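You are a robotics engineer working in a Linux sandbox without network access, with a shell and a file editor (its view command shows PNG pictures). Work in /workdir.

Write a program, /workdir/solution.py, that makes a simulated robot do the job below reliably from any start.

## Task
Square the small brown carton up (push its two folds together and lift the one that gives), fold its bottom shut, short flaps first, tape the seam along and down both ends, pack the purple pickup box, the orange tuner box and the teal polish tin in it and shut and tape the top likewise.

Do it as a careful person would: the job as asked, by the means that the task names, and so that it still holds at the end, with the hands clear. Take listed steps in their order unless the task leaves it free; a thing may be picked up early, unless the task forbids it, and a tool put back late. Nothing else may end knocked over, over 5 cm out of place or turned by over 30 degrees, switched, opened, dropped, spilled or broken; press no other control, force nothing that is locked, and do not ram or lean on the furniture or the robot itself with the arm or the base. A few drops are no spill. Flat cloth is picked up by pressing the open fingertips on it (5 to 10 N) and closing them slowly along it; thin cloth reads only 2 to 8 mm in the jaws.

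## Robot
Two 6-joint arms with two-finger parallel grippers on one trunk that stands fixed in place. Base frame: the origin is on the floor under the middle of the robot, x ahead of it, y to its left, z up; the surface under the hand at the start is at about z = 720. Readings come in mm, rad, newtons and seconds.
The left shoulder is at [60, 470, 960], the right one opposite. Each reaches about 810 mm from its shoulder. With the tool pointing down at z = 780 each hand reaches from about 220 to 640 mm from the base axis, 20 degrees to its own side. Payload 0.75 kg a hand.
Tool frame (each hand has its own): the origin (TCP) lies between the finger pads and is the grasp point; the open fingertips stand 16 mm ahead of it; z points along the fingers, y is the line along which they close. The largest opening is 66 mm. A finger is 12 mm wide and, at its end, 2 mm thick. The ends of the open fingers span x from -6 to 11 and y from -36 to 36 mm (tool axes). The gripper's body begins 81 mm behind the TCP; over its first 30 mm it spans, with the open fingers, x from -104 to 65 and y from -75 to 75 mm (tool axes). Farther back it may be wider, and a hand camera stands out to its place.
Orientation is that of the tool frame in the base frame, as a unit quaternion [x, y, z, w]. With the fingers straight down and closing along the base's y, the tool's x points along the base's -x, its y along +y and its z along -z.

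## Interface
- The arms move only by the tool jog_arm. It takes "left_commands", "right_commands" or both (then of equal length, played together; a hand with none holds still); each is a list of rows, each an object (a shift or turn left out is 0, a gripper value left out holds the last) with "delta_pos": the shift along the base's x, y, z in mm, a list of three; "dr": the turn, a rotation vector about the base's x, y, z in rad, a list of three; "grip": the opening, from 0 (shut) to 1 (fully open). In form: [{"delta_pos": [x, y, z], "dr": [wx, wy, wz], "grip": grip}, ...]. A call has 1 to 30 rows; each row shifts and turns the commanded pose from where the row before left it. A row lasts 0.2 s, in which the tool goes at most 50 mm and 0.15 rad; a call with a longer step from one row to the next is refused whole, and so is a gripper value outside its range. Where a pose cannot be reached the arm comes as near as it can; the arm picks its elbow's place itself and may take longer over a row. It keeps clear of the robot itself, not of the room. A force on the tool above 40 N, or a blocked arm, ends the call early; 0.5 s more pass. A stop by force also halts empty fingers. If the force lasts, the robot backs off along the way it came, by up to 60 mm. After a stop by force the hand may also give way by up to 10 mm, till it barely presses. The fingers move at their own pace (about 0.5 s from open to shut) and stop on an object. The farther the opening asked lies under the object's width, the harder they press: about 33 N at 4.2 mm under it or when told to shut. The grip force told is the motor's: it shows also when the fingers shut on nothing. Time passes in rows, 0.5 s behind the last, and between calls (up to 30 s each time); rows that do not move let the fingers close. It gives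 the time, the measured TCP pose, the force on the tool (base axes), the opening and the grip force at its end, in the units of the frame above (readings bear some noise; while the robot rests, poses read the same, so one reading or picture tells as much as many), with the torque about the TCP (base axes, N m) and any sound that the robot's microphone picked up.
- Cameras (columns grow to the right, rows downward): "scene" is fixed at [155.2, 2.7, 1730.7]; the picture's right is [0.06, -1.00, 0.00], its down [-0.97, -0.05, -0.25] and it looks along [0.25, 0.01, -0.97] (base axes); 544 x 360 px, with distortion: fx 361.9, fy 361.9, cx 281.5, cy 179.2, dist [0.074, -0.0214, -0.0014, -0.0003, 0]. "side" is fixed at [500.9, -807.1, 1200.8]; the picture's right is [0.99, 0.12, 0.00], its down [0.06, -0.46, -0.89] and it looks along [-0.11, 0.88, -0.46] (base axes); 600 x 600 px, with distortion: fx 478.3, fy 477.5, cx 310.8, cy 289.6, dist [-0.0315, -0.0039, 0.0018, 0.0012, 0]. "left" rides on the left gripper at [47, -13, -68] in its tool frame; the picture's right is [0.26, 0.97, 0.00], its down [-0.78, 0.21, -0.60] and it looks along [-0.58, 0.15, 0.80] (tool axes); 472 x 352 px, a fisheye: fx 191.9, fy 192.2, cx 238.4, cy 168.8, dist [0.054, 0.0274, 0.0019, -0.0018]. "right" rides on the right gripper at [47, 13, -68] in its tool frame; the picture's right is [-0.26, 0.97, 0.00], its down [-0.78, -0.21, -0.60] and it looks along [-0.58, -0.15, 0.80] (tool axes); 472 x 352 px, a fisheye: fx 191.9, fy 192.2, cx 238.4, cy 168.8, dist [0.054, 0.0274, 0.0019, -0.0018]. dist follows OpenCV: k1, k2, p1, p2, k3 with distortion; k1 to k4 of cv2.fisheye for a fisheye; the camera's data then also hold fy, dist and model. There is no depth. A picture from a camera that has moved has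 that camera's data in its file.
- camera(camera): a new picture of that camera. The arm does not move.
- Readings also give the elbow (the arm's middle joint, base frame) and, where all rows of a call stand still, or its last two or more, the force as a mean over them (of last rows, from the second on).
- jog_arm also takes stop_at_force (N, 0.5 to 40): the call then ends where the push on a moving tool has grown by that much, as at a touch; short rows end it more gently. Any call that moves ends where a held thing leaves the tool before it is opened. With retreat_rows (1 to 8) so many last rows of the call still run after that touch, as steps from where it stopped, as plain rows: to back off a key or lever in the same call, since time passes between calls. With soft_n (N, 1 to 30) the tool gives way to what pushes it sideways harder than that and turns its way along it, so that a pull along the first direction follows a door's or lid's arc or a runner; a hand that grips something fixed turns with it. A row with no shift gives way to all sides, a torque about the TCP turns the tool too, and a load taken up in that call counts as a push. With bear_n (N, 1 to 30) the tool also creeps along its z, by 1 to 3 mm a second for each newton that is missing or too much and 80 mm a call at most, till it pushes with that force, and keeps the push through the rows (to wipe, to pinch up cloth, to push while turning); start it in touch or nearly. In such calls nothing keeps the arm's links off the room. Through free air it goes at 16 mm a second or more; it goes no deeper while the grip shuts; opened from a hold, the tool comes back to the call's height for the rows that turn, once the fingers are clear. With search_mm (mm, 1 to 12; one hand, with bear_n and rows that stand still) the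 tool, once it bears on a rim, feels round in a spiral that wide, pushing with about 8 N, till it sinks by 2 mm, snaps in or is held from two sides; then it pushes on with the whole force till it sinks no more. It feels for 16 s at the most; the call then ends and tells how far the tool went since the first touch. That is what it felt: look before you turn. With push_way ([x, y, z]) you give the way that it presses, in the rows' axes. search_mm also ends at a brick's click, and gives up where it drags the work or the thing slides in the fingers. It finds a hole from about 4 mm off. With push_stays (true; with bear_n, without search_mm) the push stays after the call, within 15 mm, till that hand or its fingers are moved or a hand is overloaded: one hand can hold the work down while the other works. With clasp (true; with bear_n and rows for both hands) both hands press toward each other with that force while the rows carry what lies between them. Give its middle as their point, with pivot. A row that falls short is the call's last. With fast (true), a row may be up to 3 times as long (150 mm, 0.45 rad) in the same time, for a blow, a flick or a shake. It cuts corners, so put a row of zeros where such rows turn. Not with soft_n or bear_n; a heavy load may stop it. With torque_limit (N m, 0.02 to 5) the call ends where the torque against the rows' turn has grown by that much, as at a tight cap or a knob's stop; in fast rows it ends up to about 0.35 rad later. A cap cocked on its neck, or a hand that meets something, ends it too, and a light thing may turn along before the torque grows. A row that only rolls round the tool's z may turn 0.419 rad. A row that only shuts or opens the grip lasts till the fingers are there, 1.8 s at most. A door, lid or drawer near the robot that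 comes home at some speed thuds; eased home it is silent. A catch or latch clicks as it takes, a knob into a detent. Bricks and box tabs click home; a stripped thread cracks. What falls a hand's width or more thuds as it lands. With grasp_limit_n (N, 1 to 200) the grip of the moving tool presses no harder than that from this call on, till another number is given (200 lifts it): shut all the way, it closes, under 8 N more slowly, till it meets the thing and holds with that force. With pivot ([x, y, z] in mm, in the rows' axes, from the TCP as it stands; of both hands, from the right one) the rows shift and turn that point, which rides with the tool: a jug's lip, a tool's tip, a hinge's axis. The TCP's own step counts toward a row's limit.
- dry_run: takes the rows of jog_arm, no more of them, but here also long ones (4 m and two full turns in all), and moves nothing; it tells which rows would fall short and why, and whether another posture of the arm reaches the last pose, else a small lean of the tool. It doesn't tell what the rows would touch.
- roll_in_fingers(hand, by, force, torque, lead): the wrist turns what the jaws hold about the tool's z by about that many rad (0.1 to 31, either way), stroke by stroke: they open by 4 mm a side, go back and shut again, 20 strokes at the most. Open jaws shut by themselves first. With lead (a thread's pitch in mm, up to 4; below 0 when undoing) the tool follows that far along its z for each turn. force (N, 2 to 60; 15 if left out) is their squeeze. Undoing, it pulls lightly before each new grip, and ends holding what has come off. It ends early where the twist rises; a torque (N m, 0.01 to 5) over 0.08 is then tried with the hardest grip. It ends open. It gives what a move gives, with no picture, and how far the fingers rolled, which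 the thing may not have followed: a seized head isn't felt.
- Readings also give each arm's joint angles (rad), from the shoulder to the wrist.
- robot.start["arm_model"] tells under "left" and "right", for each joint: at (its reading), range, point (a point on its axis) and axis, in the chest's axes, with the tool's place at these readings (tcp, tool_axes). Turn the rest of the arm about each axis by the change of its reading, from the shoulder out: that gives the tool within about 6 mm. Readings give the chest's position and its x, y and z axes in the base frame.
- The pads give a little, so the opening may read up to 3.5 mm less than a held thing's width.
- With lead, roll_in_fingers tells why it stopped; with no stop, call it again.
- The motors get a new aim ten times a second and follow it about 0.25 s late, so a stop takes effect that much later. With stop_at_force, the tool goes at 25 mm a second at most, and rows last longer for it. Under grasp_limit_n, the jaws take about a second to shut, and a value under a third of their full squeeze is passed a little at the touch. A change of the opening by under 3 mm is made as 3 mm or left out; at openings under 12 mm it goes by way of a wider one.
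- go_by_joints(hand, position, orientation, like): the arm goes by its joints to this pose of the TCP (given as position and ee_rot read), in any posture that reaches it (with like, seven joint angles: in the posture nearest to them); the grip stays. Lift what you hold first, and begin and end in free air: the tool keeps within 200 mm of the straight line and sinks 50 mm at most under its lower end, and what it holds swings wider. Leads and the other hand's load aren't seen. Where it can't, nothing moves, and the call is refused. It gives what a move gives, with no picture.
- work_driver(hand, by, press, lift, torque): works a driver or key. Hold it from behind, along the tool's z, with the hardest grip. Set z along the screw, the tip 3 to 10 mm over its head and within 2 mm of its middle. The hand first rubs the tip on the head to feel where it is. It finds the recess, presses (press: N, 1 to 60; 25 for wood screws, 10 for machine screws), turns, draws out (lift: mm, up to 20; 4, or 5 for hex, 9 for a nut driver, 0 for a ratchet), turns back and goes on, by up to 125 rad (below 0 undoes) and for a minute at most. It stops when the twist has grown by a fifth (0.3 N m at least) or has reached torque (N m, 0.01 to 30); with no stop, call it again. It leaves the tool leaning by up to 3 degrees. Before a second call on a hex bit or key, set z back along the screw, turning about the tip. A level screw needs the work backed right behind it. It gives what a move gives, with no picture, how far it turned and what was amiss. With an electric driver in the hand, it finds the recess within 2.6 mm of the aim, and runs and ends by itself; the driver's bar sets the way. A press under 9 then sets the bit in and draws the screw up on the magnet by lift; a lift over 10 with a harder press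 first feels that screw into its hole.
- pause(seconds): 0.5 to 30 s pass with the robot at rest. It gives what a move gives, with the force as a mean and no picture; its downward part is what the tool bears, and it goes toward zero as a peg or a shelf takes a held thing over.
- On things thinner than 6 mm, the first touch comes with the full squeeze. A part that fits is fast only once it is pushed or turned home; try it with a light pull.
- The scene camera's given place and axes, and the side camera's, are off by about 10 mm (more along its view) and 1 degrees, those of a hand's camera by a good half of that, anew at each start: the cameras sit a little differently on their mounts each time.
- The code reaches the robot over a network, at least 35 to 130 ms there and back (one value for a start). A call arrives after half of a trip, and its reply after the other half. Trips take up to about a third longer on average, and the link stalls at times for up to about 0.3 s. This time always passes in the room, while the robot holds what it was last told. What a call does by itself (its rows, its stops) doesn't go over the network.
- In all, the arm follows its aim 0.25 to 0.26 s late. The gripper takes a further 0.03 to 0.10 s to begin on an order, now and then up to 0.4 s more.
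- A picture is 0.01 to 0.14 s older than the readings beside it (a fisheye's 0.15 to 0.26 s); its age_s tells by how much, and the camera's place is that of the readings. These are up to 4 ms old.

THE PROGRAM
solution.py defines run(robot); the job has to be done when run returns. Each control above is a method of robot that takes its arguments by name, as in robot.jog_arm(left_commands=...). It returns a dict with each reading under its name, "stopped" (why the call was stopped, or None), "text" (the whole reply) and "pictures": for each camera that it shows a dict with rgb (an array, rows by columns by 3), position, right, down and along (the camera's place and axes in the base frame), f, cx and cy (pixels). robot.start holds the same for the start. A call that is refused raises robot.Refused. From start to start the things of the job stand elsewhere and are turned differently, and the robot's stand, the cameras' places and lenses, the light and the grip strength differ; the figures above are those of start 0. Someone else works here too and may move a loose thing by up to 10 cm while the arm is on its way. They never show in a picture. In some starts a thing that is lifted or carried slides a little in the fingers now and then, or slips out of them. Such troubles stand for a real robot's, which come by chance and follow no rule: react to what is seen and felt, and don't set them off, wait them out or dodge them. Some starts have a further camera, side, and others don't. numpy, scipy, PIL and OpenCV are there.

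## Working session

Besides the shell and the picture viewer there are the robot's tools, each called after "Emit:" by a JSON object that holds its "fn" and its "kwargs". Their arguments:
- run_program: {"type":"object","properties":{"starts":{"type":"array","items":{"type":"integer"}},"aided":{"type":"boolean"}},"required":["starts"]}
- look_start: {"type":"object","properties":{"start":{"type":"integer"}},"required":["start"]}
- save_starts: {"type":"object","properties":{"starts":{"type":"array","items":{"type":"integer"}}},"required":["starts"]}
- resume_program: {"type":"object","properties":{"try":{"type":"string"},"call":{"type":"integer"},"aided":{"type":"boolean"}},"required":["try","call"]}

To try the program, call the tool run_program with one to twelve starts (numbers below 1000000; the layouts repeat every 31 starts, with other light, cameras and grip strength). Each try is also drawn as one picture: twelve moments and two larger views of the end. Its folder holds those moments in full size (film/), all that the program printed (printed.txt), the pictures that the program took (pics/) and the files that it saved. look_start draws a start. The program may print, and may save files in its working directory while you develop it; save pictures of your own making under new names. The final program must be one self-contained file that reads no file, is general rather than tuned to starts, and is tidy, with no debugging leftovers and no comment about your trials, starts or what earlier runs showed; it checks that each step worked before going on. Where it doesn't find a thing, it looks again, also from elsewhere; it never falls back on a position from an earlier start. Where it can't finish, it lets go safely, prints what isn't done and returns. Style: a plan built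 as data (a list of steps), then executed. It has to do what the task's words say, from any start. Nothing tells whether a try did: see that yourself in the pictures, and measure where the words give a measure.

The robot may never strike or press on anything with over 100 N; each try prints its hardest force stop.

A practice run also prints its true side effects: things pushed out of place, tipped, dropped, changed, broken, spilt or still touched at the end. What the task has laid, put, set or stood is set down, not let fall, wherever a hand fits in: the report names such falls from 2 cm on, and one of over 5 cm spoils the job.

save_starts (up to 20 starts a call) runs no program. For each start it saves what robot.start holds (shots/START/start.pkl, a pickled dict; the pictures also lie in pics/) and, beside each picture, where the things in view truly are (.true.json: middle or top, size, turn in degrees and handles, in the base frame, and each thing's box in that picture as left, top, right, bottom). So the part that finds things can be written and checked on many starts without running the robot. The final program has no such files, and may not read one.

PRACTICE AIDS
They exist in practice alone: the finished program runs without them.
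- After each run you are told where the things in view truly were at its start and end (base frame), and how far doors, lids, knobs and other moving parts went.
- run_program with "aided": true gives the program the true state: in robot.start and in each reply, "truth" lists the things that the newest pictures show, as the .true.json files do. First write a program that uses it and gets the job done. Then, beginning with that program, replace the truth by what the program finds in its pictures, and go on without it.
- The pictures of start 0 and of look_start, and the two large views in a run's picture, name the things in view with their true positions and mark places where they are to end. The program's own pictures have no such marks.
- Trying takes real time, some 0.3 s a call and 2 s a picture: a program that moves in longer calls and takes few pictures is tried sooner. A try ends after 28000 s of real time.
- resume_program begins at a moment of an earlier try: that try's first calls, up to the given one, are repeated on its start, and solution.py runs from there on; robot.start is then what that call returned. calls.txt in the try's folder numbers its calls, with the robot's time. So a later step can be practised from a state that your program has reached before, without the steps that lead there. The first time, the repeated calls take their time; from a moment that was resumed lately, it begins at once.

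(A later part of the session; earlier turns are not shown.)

View /workdir/view/m0.png

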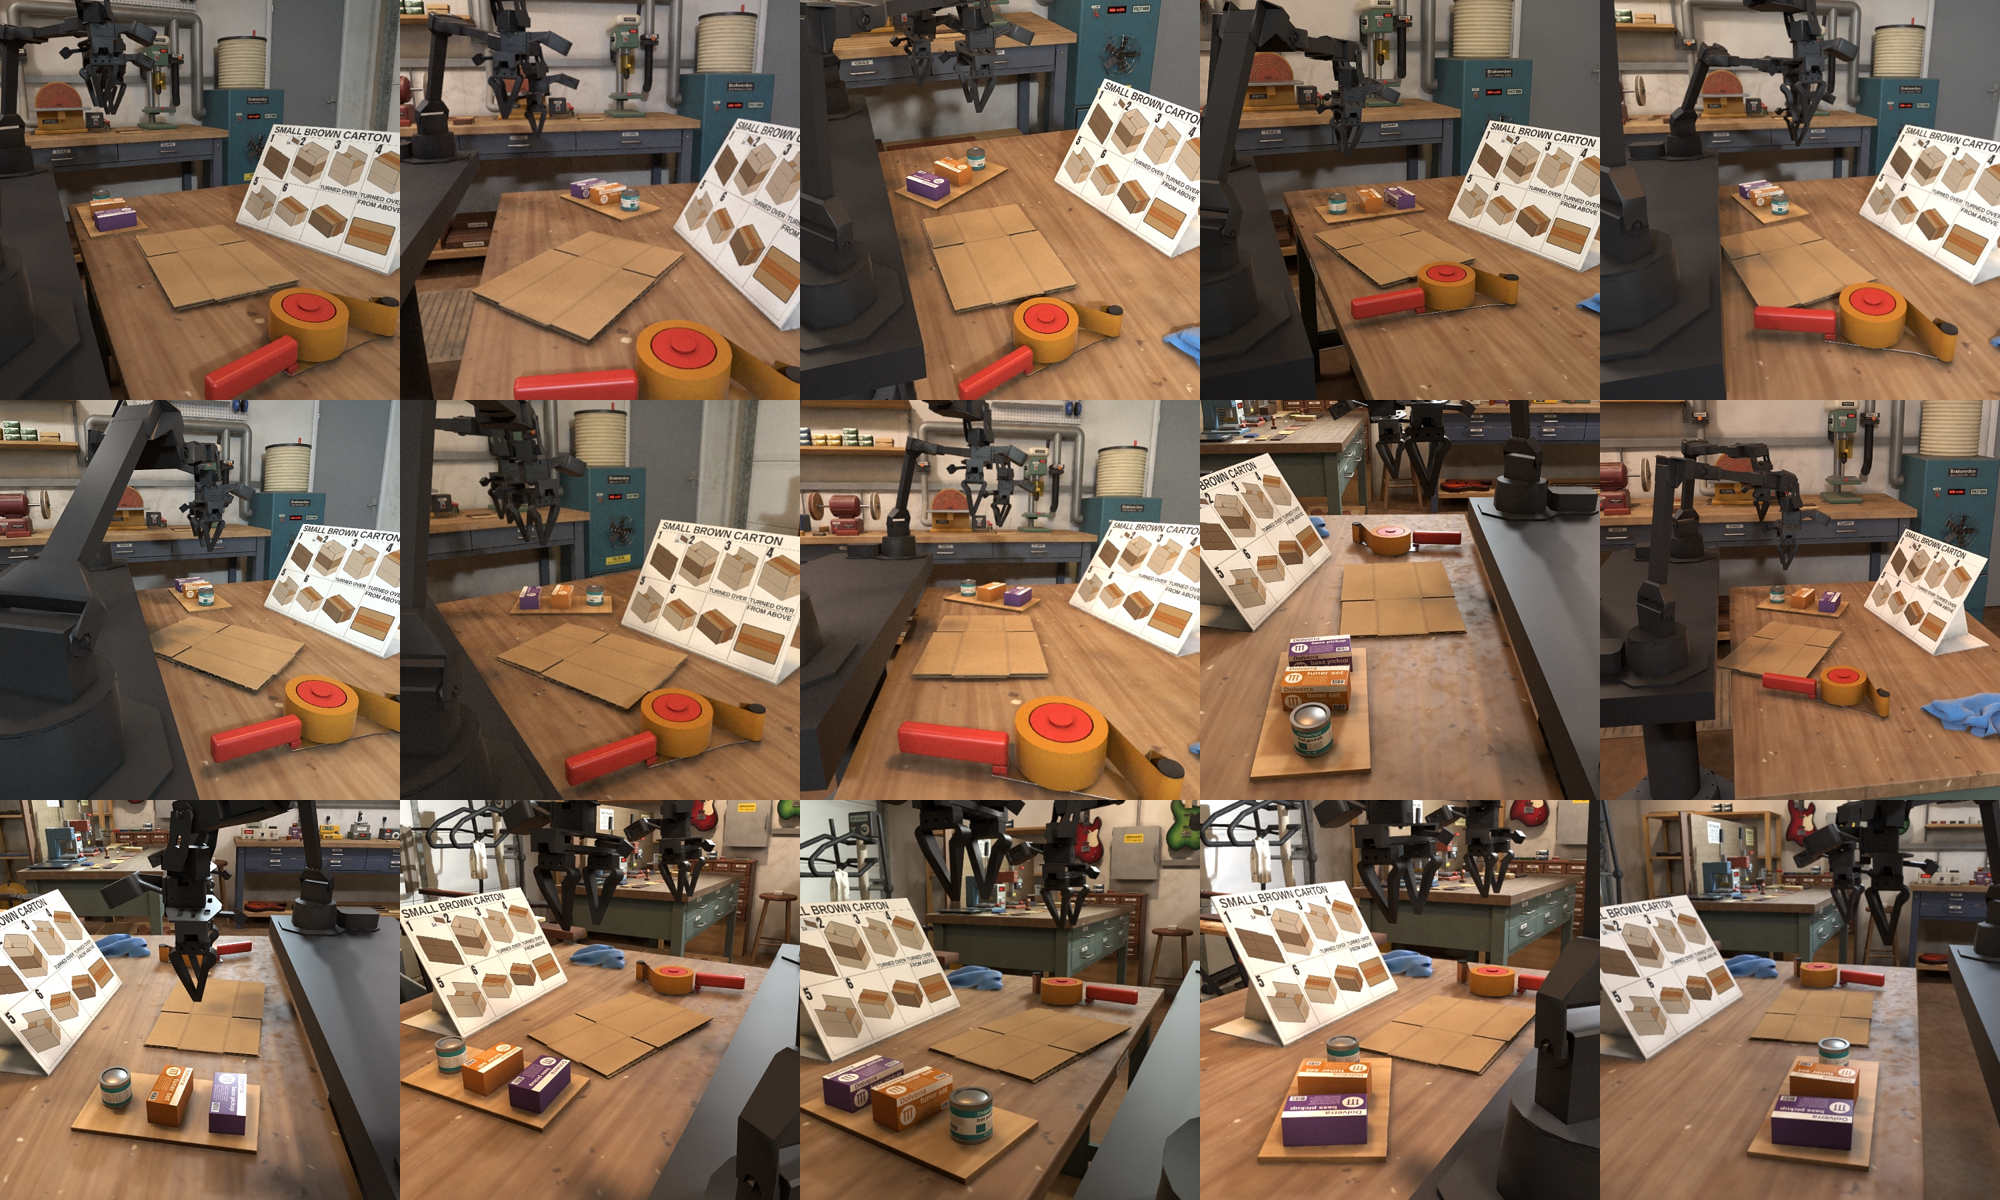

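```bash
cd /workdir; cat > solution.py <<'E'
import numpy as np, os, time
from scipy.spatial.transform import Rotation as Rot
def run(robot):
    print(os.getcwd(), os.listdir('.'), os.cpu_count())
    print([a for a in dir(robot) if not a.startswith('_')])
    s=robot.start
    print(s.get('truth'))
    def rows(dp,dr,grip=None):
        n=int(max(1,np.ceil(np.linalg.norm(dp)/30),np.ceil(np.linalg.norm(dr)/0.12)))
        r={'delta_pos':list(map(float,np.array(dp)/n)),'dr':list(map(float,np.array(dr)/n))}
        if grip is not None: r['grip']=grip
        return [r]*n
    p=np.array(s['right_position'])
    r=robot.jog_arm(right_commands=rows(np.array([400,-470,900])-p,[0,0,0]))
    print(r['text']); print(r.keys(), r['pictures'].keys())
    for i in range(3):
        r=robot.jog_arm(right_commands=rows([0,0,0],[0,0,0])); print(r['clock'],r['right_position'],r['right_ee_rot'],r['right_ft_force'])
    r=robot.camera(camera='right'); print(r['text'])
    for i in range(4):
        r=robot.jog_arm(right_commands=rows([25,0,-10],[0,0,0])); print(r['clock'],r['right_position'],r['right_ee_rot'],r['right_ft_force'])
    robot.camera(camera='right');robot.camera(camera='side');robot.camera(camera='scene')
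    r=robot.dry_run(right_commands=rows([0,0,-100],[0,1.5,0])); print(r['text'])
    r=robot.pause(seconds=0.5); print(r['text'])
E
```

```text
(no output)
```

Emit:
{"fn": "run_program", "kwargs": {"starts": [8], "aided": true}}

```text
start 8: the program ran to its end; ended at 11 s after 14 calls; force stops 0; side effects: none; picture: runs/003_start8/film.png
truly, at the start (base frame, mm): small brown carton middle [357.0, -88.0, 722.0], turned -96.0 degrees; purple pickup box middle [477.0, 131.0, 749.0], turned -122.0 degrees; small brown carton inside top [313.0, -84.0, 793.0], turned -96.0 degrees; orange tuner box middle [399.0, 186.0, 751.0], turned -129.0 degrees; teal polish tin middle [322.0, 241.0, 754.0], turned -125.0 degrees; order board middle [399.0, 186.0, 724.0], turned -125.0 degrees; small brown carton left wall middle [361.0, -53.0, 728.0], turned to 2.0 degrees (shut 90.0, open 0.0); small brown carton left bottom flap middle [279.0, -45.0, 728.0], turned to 0.0 degrees (shut 90.0, open 0.0); small brown carton front bottom flap middle [271.0, -79.0, 722.0], turned to 0.0 degrees (shut 90.0, open 0.0); small brown carton left top flap middle [443.0, -62.0, 728.0], turned to 0.0 degrees (shut 90.0, open 0.0); small brown carton front top flap middle [443.0, -98.0, 722.0], turned to 0.0 degrees (shut 90.0, open 0.0); small brown carton back wall middle [342.0, -227.0, 731.0], turned to 178.0 degrees (shut 90.0, open 0.0); small brown carton back bottom flap middle [256.0, -218.0, 731.0], turned to 0.0 degrees (shut 90.0, open 0.0); small brown carton back top flap middle [428.0, -237.0, 731.0], turned to 0.0 degrees (shut 90.0, open 0.0); small brown carton right wall middle [338.0, -263.0, 724.0], turned to 2.0 degrees (shut 90.0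, open 0.0); small brown carton right bottom flap middle [256.0, -254.0, 724.0], turned to -0.0 degrees (shut 90.0, open 0.0)
truly, at the end (base frame, mm): small brown carton middle [357.0, -88.0, 722.0], turned -96.0 degrees; purple pickup box middle [477.0, 131.0, 749.0], turned -122.0 degrees; small brown carton inside top [313.0, -84.0, 793.0], turned -96.0 degrees; orange tuner box middle [399.0, 186.0, 751.0], turned -129.0 degrees; teal polish tin middle [322.0, 241.0, 754.0], turned -125.0 degrees; red tape gun middle [376.0, -533.0, 749.0], turned -17.0 degrees; small brown carton right top flap middle [420.0, -271.0, 724.0], turned to -0.0 degrees (shut 90.0, open 0.0); blue flannel middle [680.0, -601.0, 737.0], its own corners [[650.0, -528.0, 721.0], [606.0, -628.0, 722.0], [703.0, -697.0, 727.0], [754.0, -521.0, 723.0]], 30% lying open; order board middle [399.0, 186.0, 724.0], turned -125.0 degrees; small brown carton back top flap middle [428.0, -237.0, 731.0], turned to 0.0 degrees (shut 90.0, open 0.0); small brown carton right wall middle [338.0, -263.0, 724.0], turned to 2.0 degrees (shut 90.0, open 0.0); small brown carton back wall middle [342.0, -227.0, 731.0], turned to 178.0 degrees (shut 90.0, open 0.0); small brown carton right bottom flap middle [256.0, -254.0, 724.0], turned to -0.0 degrees (shut 90.0, open 0.0); small brown carton back bottom flap middle [256.0, -218.0, 731.0], turned to 0.0 degrees (shut 90.0, open 0.0); small brown carton left wall middle [361.0, -53.0, 728.0], turned to 2.0 degrees (shut 90.0, open 0.0); small brown carton left top flap middle [443.0, -62.0, 728.0], turned to 0.0 degrees (shut 90.0, open 0.0)
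truly, parts that move: small brown carton left wall turns from 90 (shut) to 0 (open) degrees: 2 at the start, 2 to 2 on the way, 2 at the end; small brown carton left bottom flap turns from 90 (shut) to 0 (open) degrees: 0 at the start, 0 to 0 on the way, 0 at the end; small brown carton front bottom flap turns from 90 (shut) to 0 (open) degrees: 0 at the start, 0 to 0 on the way, 0 at the end; small brown carton left top flap turns from 90 (shut) to 0 (open) degrees: 0 at the start, 0 to 0 on the way, 0 at the end; small brown carton front top flap turns from 90 (shut) to 0 (open) degrees: 0 at the start, 0 to 0 on the way, 0 at the end; small brown carton back wall turns from 90 (shut) to 0 (open) degrees: 178 at the start, 178 to 178 on the way, 178 at the end; small brown carton back bottom flap turns from 90 (shut) to 0 (open) degrees: 0 at the start, 0 to 0 on the way, 0 at the end; small brown carton back top flap turns from 90 (shut) to 0 (open) degrees: 0 at the start, 0 to 0 on the way, 0 at the end
er_force: 0.1
left_joint angles: [0.567, 0.302, 0.0, 1.438, 0.0, 1.419, 0.564]
left_elbow: [182.9, 390.9, 1228.9]
right_position: [398.7, -468.8, 907.4]
right_ee_rot: [-0.003, 1.0, -0.001, -0.003]
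right_ft_force: [0.3, -0.7, 1.7]
right_moment: [-0.04, 0.08, 0.02]
right_opening: 66.0
right_gripper_force: 0.1
right_joint angles: [0.003, 0.065, 0.0, 2.023, -0.002, 1.059, 0.0]
right_elbow: [138.9, -470.0, 1254.9]
right joints allow a turn about the tool's z of: [2.967, -2.967]
chest position: [-0.0, 0.1, 960.1]
chest axes: [[1.0, 0.0, 0.0], [0.0, 1.0, 0.0], [0.0, 0.0, 1.0]]
dict_keys(['stopped', 'text', 'clock', 'left_position', 'left_ee_rot', 'left_ft_force', 'left_moment', 'left_opening', 'left_gripper_force', 'left_joint angles', 'left_elbow', 'right_position', 'right_ee_rot', 'right_ft_force', 'right_moment', 'right_opening', 'right_gripper_force', 'right_joint angles', 'right_elbow', "right joints allow a turn about the tool's z of", 'chest position', 'chest axes', 'truth', 'pictures']) dict_keys([])
4.3 [398.7, -468.8, 907.2] [-0.003, 1.0, -0.001, -0.003] [-1.4, 0.3, 1.7]
5.2 [398.6, -468.8, 907.0] [-0.002, 1.0, -0.001, -0.004] [0.5, -0.3, 0.9]
6.0 [398.5, -468.8, 906.9] [-0.002, 1.0, -0.001, -0.004] [-0.2, 0.4, 1.0]
taken
7.0 [418.2, -468.9, 893.5] [-0.003, 1.0, -0.001, -0.01] [-2.3, 0.4, -0.4]
7.8 [443.8, -469.2, 883.0] [-0.003, 1.0, -0.001, -0.01] [-1.5, -1.2, 0.4]
8.6 [470.7, -469.3, 873.2] [-0.003, 1.0, 0.0, -0.007] [-3.6, 0.2, -0.5]
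9.5 [495.3, -469.4, 861.8] [-0.003, 1.0, 0.0, -0.007] [-2.2, -0.6, 0.9]
right hand would fall short: row 8, 9, 10, 11, 12, 13 (row 8: joint 2, 5 at its end (1 is at the shoulder); short by 3.0 mm and 0.052 rad; no clear posture reaches the last pose from here)
clock: 11.1
left_position: [429.8, 234.3, 979.1]
left_ee_rot: [0.002, 1.0, 0.004, -0.007]
left_ft_force: [-0.2, 1.4, -0.4]
left_mean force: [-0.39, 0.47, -0.12]
left_moment: [-0.02, -0.02, 0.03]
left_opening: 66.0
left_gripper_force: 0.1
left_joint angles: [0.567, 0.302, 0.0, 1.436, 0.0, 1.421, 0.564]
left_elbow: [182.9, 390.9, 1228.9]
right_position: [496.1, -469.3, 860.9]
right_ee_rot: [-0.003, 1.0, 0.0, -0.008]
right_ft_force: [-3.8, -0.1, -0.3]
right_mean force: [-2.99, -0.02, 0.43]
right_moment: [-0.04, -0.06, 0.05]
right_opening: 66.0
right_gripper_force: 0.0
right_joint angles: [0.002, 0.426, 0.0, 1.662, 0.0, 1.07, -0.005]
right_elbow: [237.9, -469.9, 1209.2]
chest position: [-0.0, 0.1, 960.1]
chest axes: [[1.0, 0.0, 0.0], [0.0, 1.0, 0.0], [0.0, 0.0, 1.0]]
```

```bash
cd /workdir; ls -R runs | head -50; head -c 1500 runs/003_start8/printed.txt; echo; cat runs/003_start8/calls.txt | head -20
```

```text
runs:
003_start8

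runs/003_start8:
calls.txt
film
film.png
pics
printed.txt
solution.py

runs/003_start8/film:
00_0s.png
01_0s.png
02_5s.png
03_5s.png
04_5s.png
05_5s.png
06_10s.png
07_10s.png
08_10s.png
09_10s.png
10_11s.png
11_11s.png

runs/003_start8/pics:
000_left.json
000_left.png
000_right.json
000_right.png
000_scene.json
000_scene.png
000_side.json
000_side.png
006_right.json
006_right.png
011_right.json
011_right.png
012_side.json
012_side.png
013_scene.json
013_scene.png
/workdir/runs/003_start8 ['.link', 'solution.py', 'printed.txt', 'pics'] 2
['Refused', 'start']
[{'name': 'small brown carton', 'centre': [357.0, -88.0, 722.0], 'size': [210.0, 101.0, 4.0], 'yaw': -96.0, 'tilt': 0, 'foot_top_z': [720.0, 723.0]}, {'name': 'purple pickup box', 'centre': [477.0, 131.0, 749.0], 'size': [100.0, 55.0, 40.0], 'yaw': -122.0, 'tilt': 0, 'foot_top_z': [729.0, 769.0]}, {'name': 'small brown carton inside', 'top': [313.0, -84.0, 793.0], 'size': [198.0, 128.0], 'yaw': -96.0}, {'name': 'orange tuner box', 'centre': [399.0, 186.0, 751.0], 'size': [95.0, 50.0, 45.0], 'yaw': -129.0, 'tilt': 0, 'foot_top_z': [729.0, 774.0]}, {'name': 'teal polish tin', 'centre': [322.0, 241.0, 754.0], 'size': [52.0, 52.0, 50.0], 'yaw': -125.0, 'tilt': 0, 'foot_top_z': [729.0, 779.0]}, {'name': 'order board', 'centre': [399.0, 186.0, 724.0], 'size': [150.0, 290.0, 9.0], 'yaw': -125.0, 'tilt': 0, 'foot_top_z': [720.0, 729.0]}, {'name': 'small brown carton left wall', 'centre': [361.0, -53.0, 728.0], 'moves': 'turns', 'axis': [-0.99, 0.11, 0.0], 'pivot': [353.0, -123.0, 729.0], 'now': 2.0, 'shut_open': [90.0, 0.0]}, {'name': 'small brown carton left bottom flap', 'centre': [279.0, -45.0, 728.0], 'handles': [[249.0, -64.0, 729.0]], 'moves': 'turns', 'axis': [-0.11, -0.99, 0.03], 'pivot': [314.0, -48.0, 728.0], 'now':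 0.0, 'shut_open': [90.0, 0.0]}, {'name': 'small brown carton front bottom flap', 'centre': [271.0, -79.0, 722.0], 'handles': [[248.0, -42.0, 722.0]], 'moves': 'turns'
1 3.4 s jog_arm
2 4.3 s jog_arm
3 5.2 s jog_arm
4 6.0 s jog_arm
5 6.1 s camera
6 7.0 s jog_arm
7 7.8 s jog_arm
8 8.6 s jog_arm
9 9.5 s jog_arm
10 9.6 s camera
11 9.8 s camera
12 9.9 s camera
13 10.0 s dry_run
14 11.1 s pause
```

```bash
cd /workdir; cat > tools/mont.py <<'E'
import sys
from PIL import Image, ImageDraw
# mont.py out cols height file[:x0,y0,x1,y1] ...
out,cols,h=sys.argv[1],int(sys.argv[2]),int(sys.argv[3])
ims=[]
for f in sys.argv[4:]:
    p=f.split(':'); im=Image.open(p[0]).convert('RGB')
    if len(p)>1: im=im.crop(tuple(int(v) for v in p[1].split(',')))
    im=im.resize((int(im.width*h/im.height),h),Image.BICUBIC if h>im.height else Image.LANCZOS)
    ImageDraw.Draw(im).text((3,2),p[0].split('/')[-1][:-4],fill=(255,255,0))
    ims.append(im)
rows=[ims[i:i+cols] for i in range(0,len(ims),cols)]
W=Image.new('RGB',(max(sum(i.width for i in r) for r in rows),h*len(rows)))
for k,r in enumerate(rows):
    x=0
    for i in r: W.paste(i,(x,k*h)); x+=i.width
W.save(out)
E
R=runs/003_start8/pics; python3 tools/mont.py view/a.png 2 600 $R/006_right.png $R/011_right.png $R/012_side.png $R/012_side.png:200,150,600,600; python3 -c "
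from PIL import Image
print(Image.open('runs/003_start8/film.png').size,Image.open('runs/003_start8/film/00_0s.png').size)"
```

```text
(1280, 1000) (640, 400)
```

View /workdir/view/a.png

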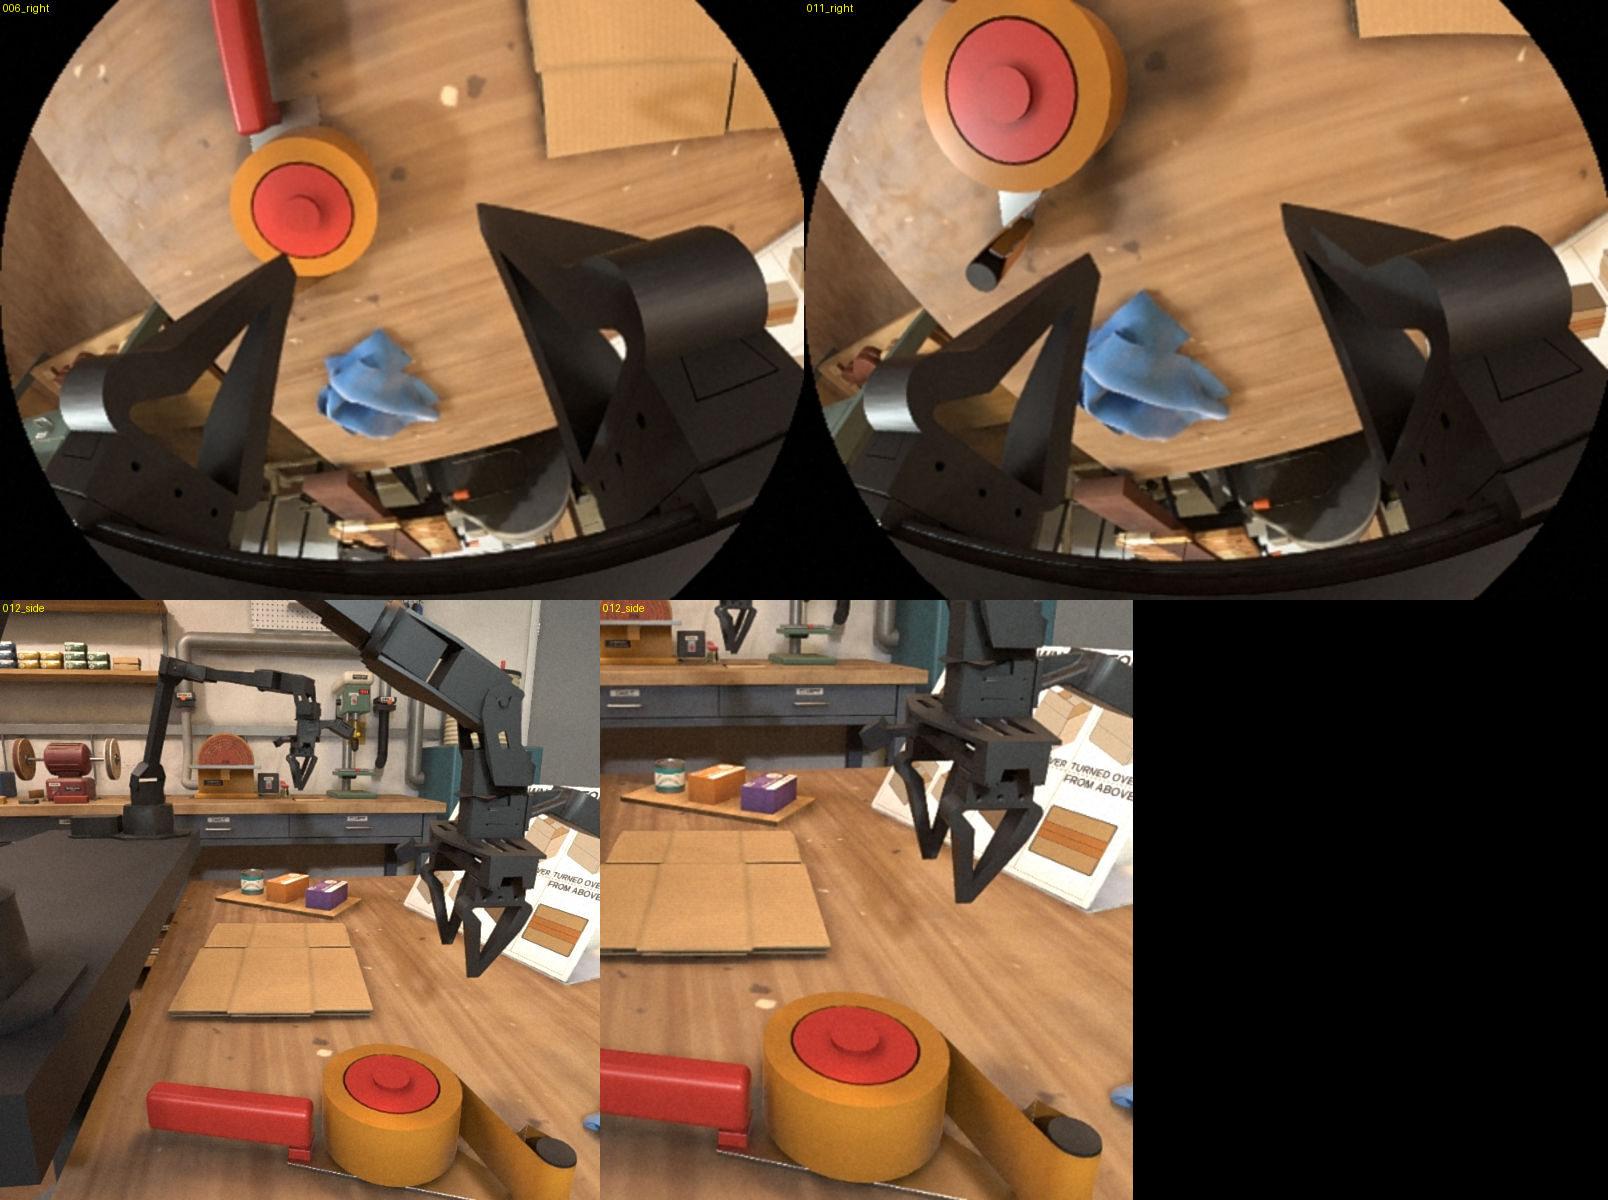

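View /workdir/runs/003_start8/film.png

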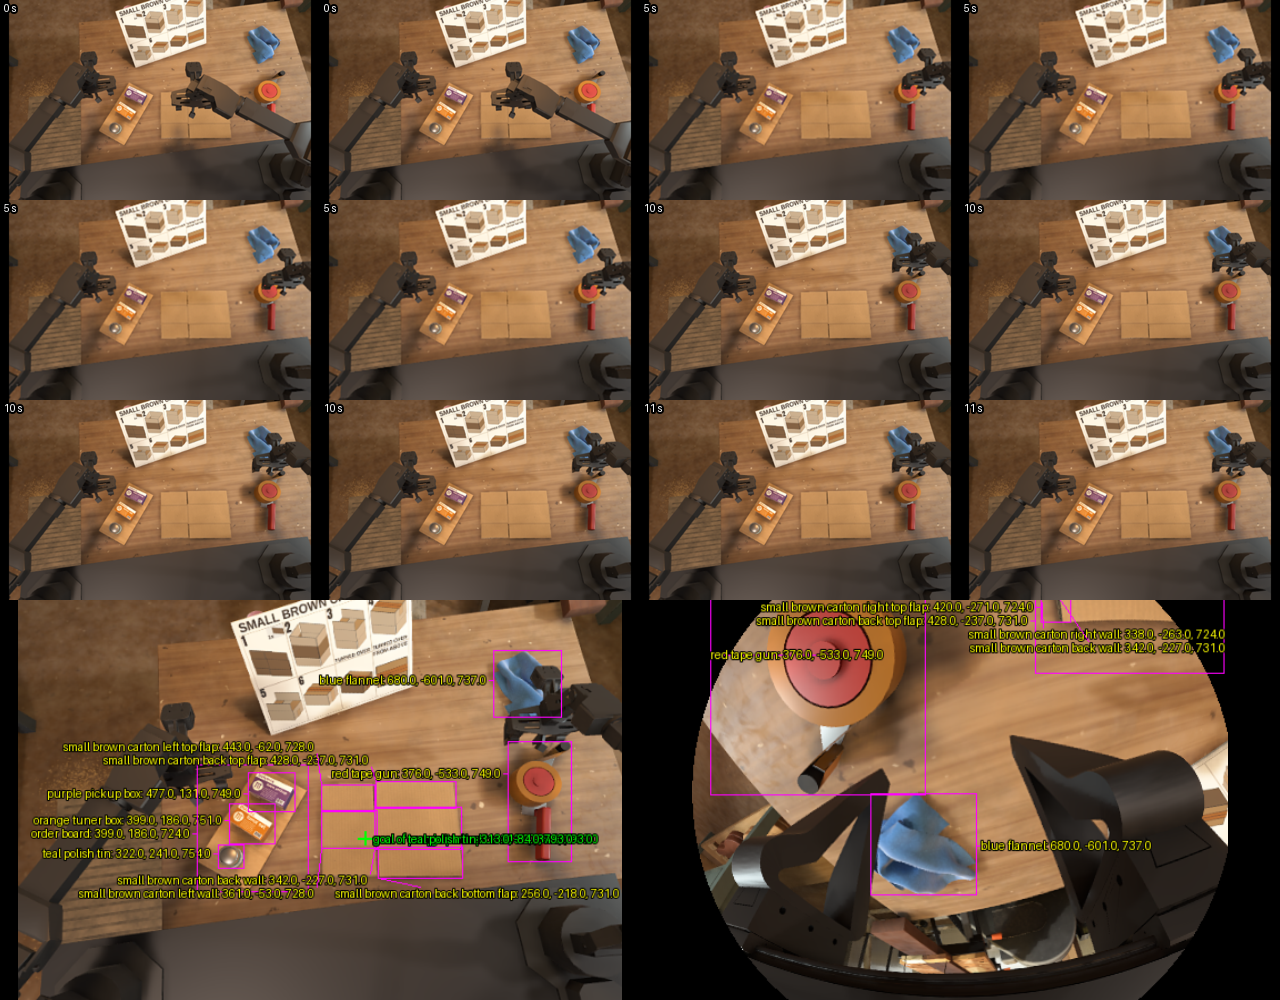

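```bash
mkdir -p /workdir/dev; cd /workdir; cat > dev/lib.py <<'E'
import numpy as np, cv2, pickle, time
from scipy.spatial.transform import Rotation as Rot
np.set_printoptions(precision=1, suppress=True, linewidth=200)
X, Y, Z = np.eye(3)
def unit(v):
    v = np.asarray(v, float); return v / np.linalg.norm(v)
def turn(axis, deg):
    return Rot.from_rotvec(unit(axis) * np.radians(deg)).as_matrix()
def rotvec(R):
    return Rot.from_matrix(R).as_rotvec()
def frame(z, y):
    z = unit(z); y = unit(np.asarray(y, float) - z * np.dot(y, z))
    return np.column_stack([np.cross(y, z), y, z])
def frame_x(z, x):
    z = unit(z); x = unit(np.asarray(x, float) - z * np.dot(x, z))
    return np.column_stack([x, np.cross(z, x), z])
DOWN = frame(-Z, Y)
def V(*a): return np.array(a, float)

class Hand:
    def __init__(s, name): s.name = name
    def read(s, r):
        n = s.name
        s.p = np.array(r[n + '_position'], float); s.R = Rot.from_quat(r[n + '_ee_rot']).as_matrix()
        s.f = np.array(r[n + '_ft_force'], float); s.m = np.array(r[n + '_moment'], float)
        s.open = r[n + '_opening']; s.q = np.array(r[n + '_joint angles'])[[0, 1, 3, 4, 5, 6]]; s.gf = r[n + '_gripper_force']
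    def sync(s): s.cp, s.cR = s.p.copy(), s.R.copy()

class Bot:
    def __init__(s, robot):
        s.robot = robot; s.L, s.R = Hand('left'), Hand('right'); s.truth = {}; s.n = 0
        s.take(robot.start); s.L.sync(); s.R.sync()
    def take(s, r):
        s.r = r
        if 'left_position' in r: s.L.read(r); s.R.read(r)
        for t in r.get('truth') or []: s.truth[t['name'].replace('small brown ', '')] = t
        return r
    def call(s, name, **k):
        s.n += 1
        return s.take(getattr(s.robot, name)(**k))
    def snap(s, *cams):
        return [s.call('camera', camera=c)['pictures'][c] for c in cams]
    def go(s, L=None, R=None, v=30, w=0.12, **opts):
        """L, R: waypoint or list of waypoints (p, R[, grip]); None keeps."""
        paths = {h: (p if isinstance(p, list) else [p]) for h, p in ((s.L, L), (s.R, R)) if p is not None}
        rows = {h: [] for h in paths}; poses = {h: [] for h in paths}
        at = {h: (h.cp, h.cR) for h in paths}
        for i in range(max(map(len, paths.values()))):
            seg = {}
            for h, path in paths.items():
                wp = path[min(i, len(path) - 1)]
                p = at[h][0] if wp[0] is None else np.array(wp[0], float); Rm = at[h][1] if wp[1] is None else wp[1]
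                seg[h] = (p - at[h][0], rotvec(Rm @ at[h][1].T), wp[2] if len(wp) > 2 else None)
            n = max(1, *[int(np.ceil(max(np.linalg.norm(d) / v, np.linalg.norm(a) / w) - 1e-6)) for d, a, _ in seg.values()])
            for h, (d, a, g) in seg.items():
                for k in range(n):
                    row = {'delta_pos': (d / n).tolist(), 'dr': (a / n).tolist()}
                    if g is not None: row['grip'] = float(g)
                    rows[h].append(row)
                    at[h] = (at[h][0] + d / n, Rot.from_rotvec(a / n).as_matrix() @ at[h][1]); poses[h].append(at[h])
        N = len(next(iter(rows.values())))
        for i in range(0, N, 30):
            r = s.call('jog_arm', **{h.name + '_commands': rows[h][i:i + 30] for h in rows}, **opts)
            for h in rows: h.cp, h.cR = poses[h][min(i + 30, N) - 1]
            extra = [l for l in r['text'].split('\n') if not l.startswith(('clock', 'left_', 'right_', 'chest', 'left joints', 'right joints'))]
            if extra or r['stopped']: print('   !', s.n, r['stopped'], extra)
            if r['stopped']:
                for h in rows: h.sync()
                break
        return r
    def show(s, tag=''):
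        print(s.n, tag, 't%.0f' % s.r.get('clock', -1), ' | '.join('%s p%s e%s a%s f%s o%.1f' % (h.name[0], h.p, h.p - h.cp, np.degrees(rotvec(h.R @ h.cR.T)), h.f, h.open) for h in (s.L, s.R)))
    def carton(s):
        out = []
        for k, t in s.truth.items():
            if k == 'carton': out.append('C%s y%s t%s' % (t['centre'], t['yaw'], t['tilt']))
            elif k.startswith('carton') and 'now' in t: out.append(''.join(w[0] if w != 'back' else 'k' for w in k.split()[1:]) + '=%g' % t['now'])
        return ' '.join(out)
E
cat > build.sh <<'E'
#!/bin/bash
cd /workdir; cat dev/lib.py "$@" > solution.py; python3 -m py_compile solution.py
E
chmod +x build.sh
cat > dev/e.py <<'E'
def run(robot):
    b=Bot(robot)
    c=V(376,-533,749); u=turn(Z,-17)@X; w=np.cross(Z,u)
    rol=c+u*140-w*30
    # camera straight down over the roller
    def look(target,d,dist,yaw):
        Rc=np.array([[-0.26,0.97,0],[-0.78,-0.21,-0.60],[-0.58,-0.15,0.80]]).T
        z=unit(d); 
        R0=turn(Z,yaw)@DOWN
        a=R0@unit([-0.2,-0.1,1]); ax=np.cross(a,z)
        R=turn(ax,np.degrees(np.arccos(a@z)))@R0
        cam=target-z*dist
        return cam-R@V(47,13,-68),R
    b.go(R=(V(400,-470,900),DOWN))
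    for d,dist,yaw in ((-Z,140,0),(-Z+w*0.9,150,0),(-Z-w*0.9,150,0),(-Z-u*0.5-w*0.5,140,0)):
        p,R=look(rol,d,dist,yaw); print(p)
        b.go(R=[(b.R.cp+Z*30,None),(p+Z*30,R),(p,R)]); b.show(); b.snap('right')
    b.go(R=(V(400,-470,900),DOWN)); b.snap('scene')
    print(b.truth['red tape gun'])
    h=np.array(b.truth['red tape gun']['handles'][0])+u*35
    R=turn(Z,-17)@DOWN
    b.go(R=[(h+Z*80,R),(h+Z*2,R)]); b.show(); b.snap('right','side')
    b.go(R=[(None,None,0)]*4); b.show(); print(b.R.gf)
    b.go(R=(h+Z*100,R),v=15); b.show(); b.snap('right','side','scene'); print(b.truth['red tape gun'])
    b.call('pause',seconds=5); b.show(); b.snap('side'); print(b.truth['red tape gun'])
    R=turn(Z,-80)@DOWN
    b.go(R=(V(280,-480,900),R),v=15); b.show(); b.snap('side'); print(b.truth['red tape gun'])
    R=turn(X,-60)@turn(Z,-10)@DOWN
    b.go(R=(V(200,-650,1000),R),v=15); b.show(); b.snap('side'); print(b.truth['red tape gun'])
E
./build.sh dev/e.py
```

```text
(no output)
```

Emit:
{"fn": "run_program", "kwargs": {"starts": [8], "aided": true}}

```text
start 8: the program ran to its end; ended at 36 s after 25 calls; force stops 0; side effects: none; picture: runs/004_start8/film.png
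truly, at the start (base frame, mm): small brown carton middle [357.0, -88.0, 722.0], turned -96.0 degrees; purple pickup box middle [477.0, 131.0, 749.0], turned -122.0 degrees; small brown carton inside top [313.0, -84.0, 793.0], turned -96.0 degrees; orange tuner box middle [399.0, 186.0, 751.0], turned -129.0 degrees; teal polish tin middle [322.0, 241.0, 754.0], turned -125.0 degrees; order board middle [399.0, 186.0, 724.0], turned -125.0 degrees; small brown carton left wall middle [361.0, -53.0, 728.0], turned to 2.0 degrees (shut 90.0, open 0.0); small brown carton left bottom flap middle [279.0, -45.0, 728.0], turned to 0.0 degrees (shut 90.0, open 0.0); small brown carton front bottom flap middle [271.0, -79.0, 722.0], turned to 0.0 degrees (shut 90.0, open 0.0); small brown carton left top flap middle [443.0, -62.0, 728.0], turned to 0.0 degrees (shut 90.0, open 0.0); small brown carton front top flap middle [443.0, -98.0, 722.0], turned to 0.0 degrees (shut 90.0, open 0.0); small brown carton back wall middle [342.0, -227.0, 731.0], turned to 178.0 degrees (shut 90.0, open 0.0); small brown carton back bottom flap middle [256.0, -218.0, 731.0], turned to 0.0 degrees (shut 90.0, open 0.0); small brown carton back top flap middle [428.0, -237.0, 731.0], turned to 0.0 degrees (shut 90.0, open 0.0); small brown carton right wall middle [338.0, -263.0, 724.0], turned to 2.0 degrees (shut 90.0, open 0.0); small brown carton right bottom flap middle [256.0, -254.0, 724.0], turned to -0.0 degrees (shut 90.0, open 0.0)
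truly, at the end (base frame, mm): small brown carton middle [357.0, -88.0, 722.0], turned -96.0 degrees; purple pickup box middle [477.0, 131.0, 749.0], turned -122.0 degrees; small brown carton inside top [313.0, -84.0, 793.0], turned -96.0 degrees; orange tuner box middle [399.0, 186.0, 751.0], turned -129.0 degrees; teal polish tin middle [322.0, 241.0, 754.0], turned -125.0 degrees; order board middle [399.0, 186.0, 724.0], turned -125.0 degrees; red tape gun middle [376.0, -533.0, 749.0], turned -17.0 degrees; small brown carton left wall middle [361.0, -53.0, 728.0], turned to 2.0 degrees (shut 90.0, open 0.0); small brown carton left top flap middle [443.0, -62.0, 728.0], turned to 0.0 degrees (shut 90.0, open 0.0); small brown carton left bottom flap middle [279.0, -45.0, 728.0], turned to 0.0 degrees (shut 90.0, open 0.0); small brown carton front top flap middle [443.0, -98.0, 722.0], turned to 0.0 degrees (shut 90.0, open 0.0); small brown carton front bottom flap middle [271.0, -79.0, 722.0], turned to 0.0 degrees (shut 90.0, open 0.0)
truly, parts that move: small brown carton left wall turns from 90 (shut) to 0 (open) degrees: 2 at the start, 2 to 2 on the way, 2 at the end; small brown carton left bottom flap turns from 90 (shut) to 0 (open) degrees: 0 at the start, 0 to 0 on the way, 0 at the end; small brown carton front bottom flap turns from 90 (shut) to 0 (open) degrees: 0 at the start, 0 to 0 on the way, 0 at the end; small brown carton left top flap turns from 90 (shut) to 0 (open) degrees: 0 at the start, 0 to 0 on the way, 0 at the end; small brown carton front top flap turns from 90 (shut) to 0 (open) degrees: 0 at the start, 0 to 0 on the way, 0 at the end; small brown carton back wall turns from 90 (shut) to 0 (open) degrees: 178 at the start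, 178 to 178 on the way, 178 at the end; small brown carton back bottom flap turns from 90 (shut) to 0 (open) degrees: 0 at the start, 0 to 0 on the way, 0 at the end; small brown carton back top flap turns from 90 (shut) to 0 (open) degrees: 0 at the start, 0 to 0 on the way, 0 at the end
4.6  802.6]
6  t12 l p[429.9 234.3 979.1] e[ 0.3 -0.1  0.3] a[0. 0. 0.] f[-1.   1.5  0.1] o66.0 | r p[ 543.5 -561.6  804. ] e[-3.9  3.   1.4] a[1.1 0.6 0.1] f[-3.6  0.1  0.8] o66.0
[ 561.6 -595.4  786.2]
   ! 8 None ['right hand out of reach, approached as far as the arm can: row 4 (row 4: joint 2 at its end (1 is at the shoulder); short by 4.0 mm and 0.052 rad)']
8  t14 l p[429.9 234.3 979.1] e[ 0.3 -0.1  0.3] a[0. 0. 0.] f[-0.2 -0.4 -0.8] o66.0 | r p[ 552.6 -578.7  824.8] e[-9.  16.7 38.6] a[-10.6  -8.7   3.5] f[-3.1 -0.8  1.4] o66.0
{'name': 'red tape gun', 'centre': [376.0, -533.0, 749.0], 'size': [307.0, 125.0, 58.0], 'yaw': -17.0, 'tilt': 0, 'foot_top_z': [720.0, 778.0], 'handles': [[281.0, -523.0, 749.0]]}
12  t19 l p[429.9 234.3 979.1] e[ 0.3 -0.1  0.3] a[0. 0. 0.] f[ 0.  -1.  -0.8] o66.0 | r p[ 307.6 -516.2  797.8] e[-6.9 17.  46.8] a[-11.   -7.3  -6. ] f[0.7 1.4 0.6] o66.0
15  t21 l p[429.9 234.2 979.1] e[ 0.3 -0.2  0.3] a[0. 0. 0.] f[ 0.   0.9 -0.6] o66.0 | r p[ 306.3 -516.3  796.1] e[-8.2 16.9 45.1] a[-10.9  -7.2  -5.8] f[-1.   0.7  0.7] o0.0
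23.6
16  t23 l p[429.9 234.2 979.1] e[ 0.3 -0.2  0.3] a[0. 0. 0.] f[0.3 0.6 0.5] o66.0 | r p[ 302.4 -516.3  887.2] e[-12.1  16.9  38.2] a[-11.1  -6.   -5.8] f[ 0.4 -0.1 -2.7] o0.0
{'name': 'red tape gun', 'centre': [376.0, -533.0, 749.0], 'size': [307.0, 125.0, 58.0], 'yaw': -17.0, 'tilt': 0, 'foot_top_z': [720.0, 778.0], 'handles': [[281.0, -523.0, 749.0]]}
20  t29 l p[429.9 234.3 979. ] e[ 0.3 -0.1  0.2] a[0. 0. 0.] f[-0.3  0.4 -0.5] o66.0 | r p[ 303.3 -516.1  888.6] e[-11.2  17.1  39.6] a[-11.   -6.1  -5.7] f[ 0.1  0.1 -1.8] o0.0
{'name': 'red tape gun', 'centre': [376.0, -533.0, 749.0], 'size': [307.0, 125.0, 58.0], 'yaw': -17.0, 'tilt': 0, 'foot_top_z': [720.0, 778.0], 'handles': [[281.0, -523.0, 749.0]]}
22  t32 l p[429.9 234.2 979. ] e[ 0.3 -0.2  0.2] a[0. 0. 0.] f[ 0.2 -0.3  0.4] o66.0 | r p[ 269.5 -465.1  940.7] e[-10.5  14.9  40.7] a[-12.3   7.7  -5.4] f[ 1.5 -0.7 -1.3] o0.0
{'name': 'red tape gun', 'centre': [376.0, -533.0, 749.0], 'size': [307.0, 125.0, 58.0], 'yaw': -17.0, 'tilt': 0, 'foot_top_z': [720.0, 778.0], 'handles': [[281.0, -523.0, 749.0]]}
24  t36 l p[429.9 234.2 979. ] e[ 0.3 -0.2  0.2] a[0. 0. 0.] f[-0.2 -0.2 -0.1] o66.0 | r p[ 193.2 -631.2 1044.6] e[-6.8 18.8 44.6] a[-9.4 -9.2  4.4] f[1.8 1.  1.5] o0.0
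{'name': 'red tape gun', 'centre': [376.0, -533.0, 749.0], 'size': [307.0, 125.0, 58.0], 'yaw': -17.0, 'tilt': 0, 'foot_top_z': [720.0, 778.0], 'handles': [[281.0, -523.0, 749.0]]}
```

```bash
cd /workdir; R=runs/004_start8/pics; ls $R/*.png | tr '\n' ' '; python3 tools/mont.py view/a.png 2 560 $R/003_right.png:100,40,380,300 $R/005_right.png:100,40,380,300 $R/007_right.png:100,40,380,300 $R/009_right.png:100,40,380,300
```

```text
runs/004_start8/pics/000_left.png runs/004_start8/pics/000_right.png runs/004_start8/pics/000_scene.png runs/004_start8/pics/000_side.png runs/004_start8/pics/004_right.png runs/004_start8/pics/006_right.png runs/004_start8/pics/009_right.png runs/004_start8/pics/011_right.png runs/004_start8/pics/013_scene.png runs/004_start8/pics/015_right.png runs/004_start8/pics/016_side.png runs/004_start8/pics/020_right.png runs/004_start8/pics/021_side.png runs/004_start8/pics/022_scene.png runs/004_start8/pics/025_side.png runs/004_start8/pics/027_side.png runs/004_start8/pics/030_side.png Traceback (most recent call last):
  File "/workdir/tools/mont.py", line 7, in <module>
    p=f.split(':'); im=Image.open(p[0]).convert('RGB')
                       ~~~~~~~~~~^^^^^^
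    fp = builtins.open(filename, "rb")
FileNotFoundError: [Errno 2] No such file or directory: 'runs/004_start8/pics/003_right.png'
```

View /workdir/view/a.png

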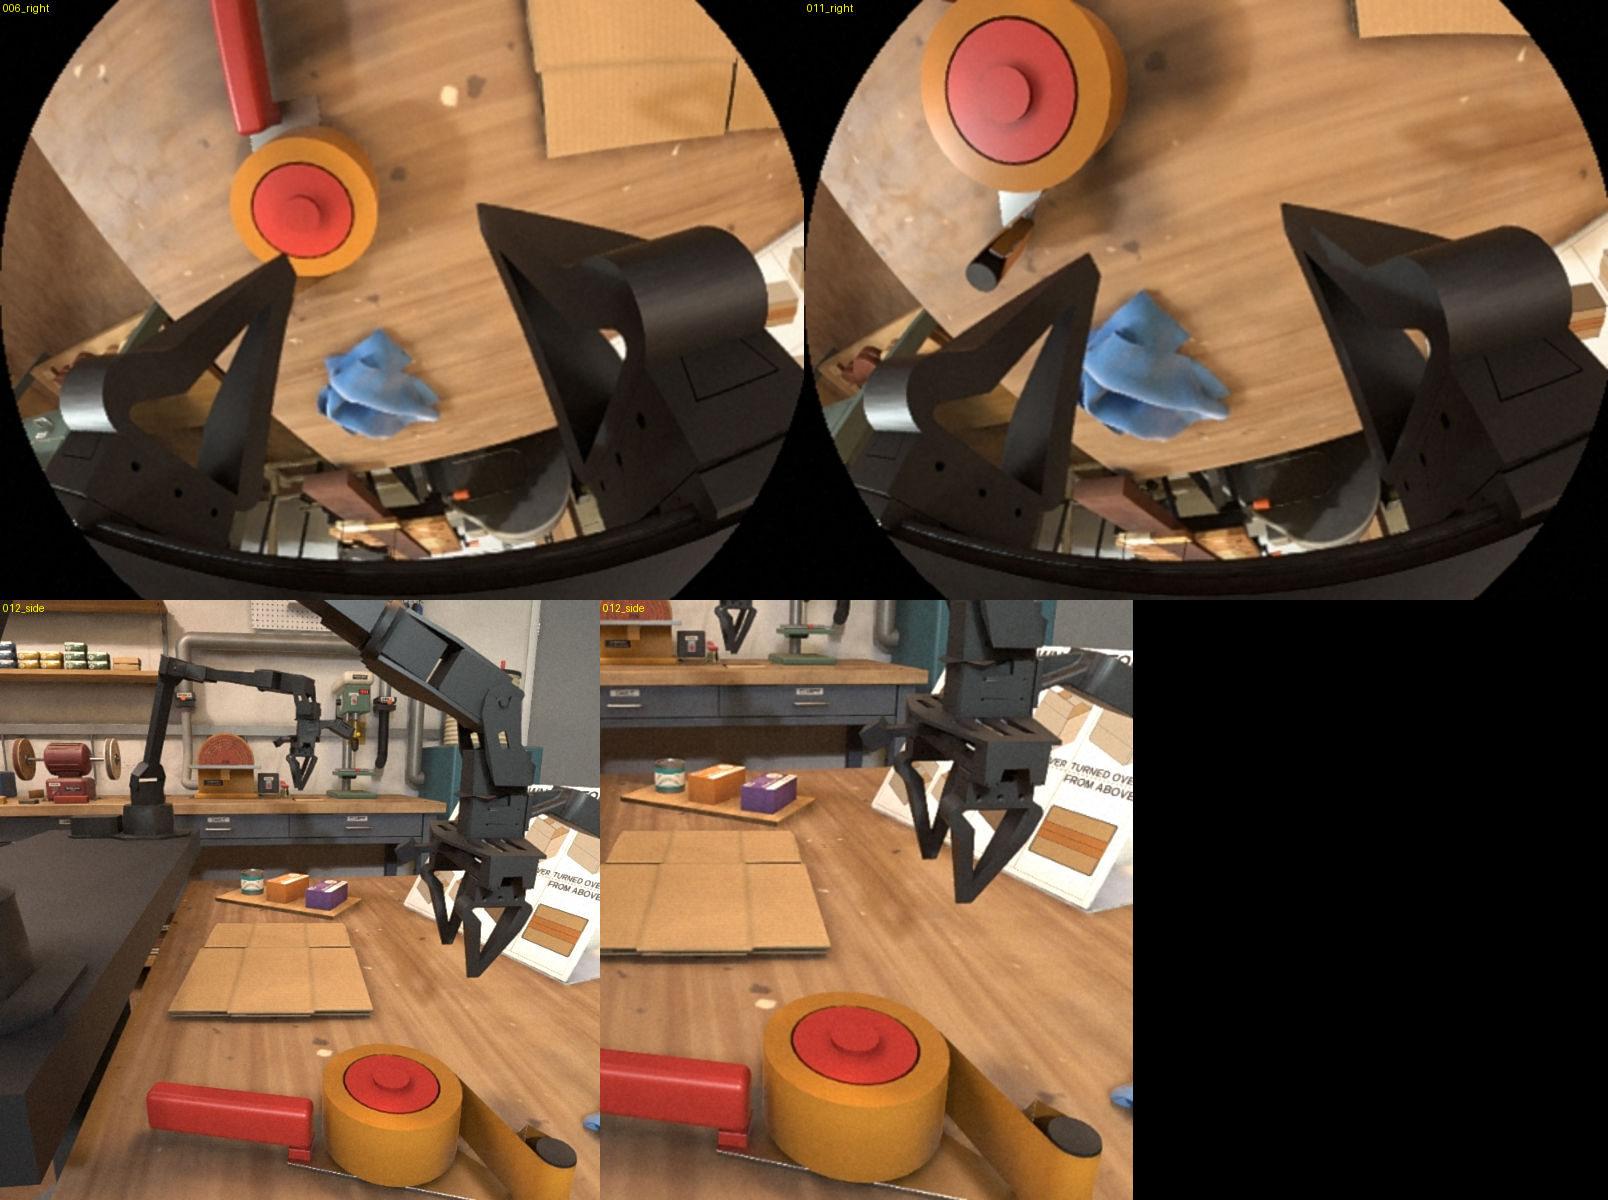

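```bash
cd /workdir; R=runs/004_start8/pics; python3 tools/mont.py view/a.png 2 480 $R/004_right.png:120,60,360,260 $R/006_right.png:120,60,360,260 $R/009_right.png:120,60,360,260 $R/011_right.png:120,60,360,260
```

```text
(no output)
```

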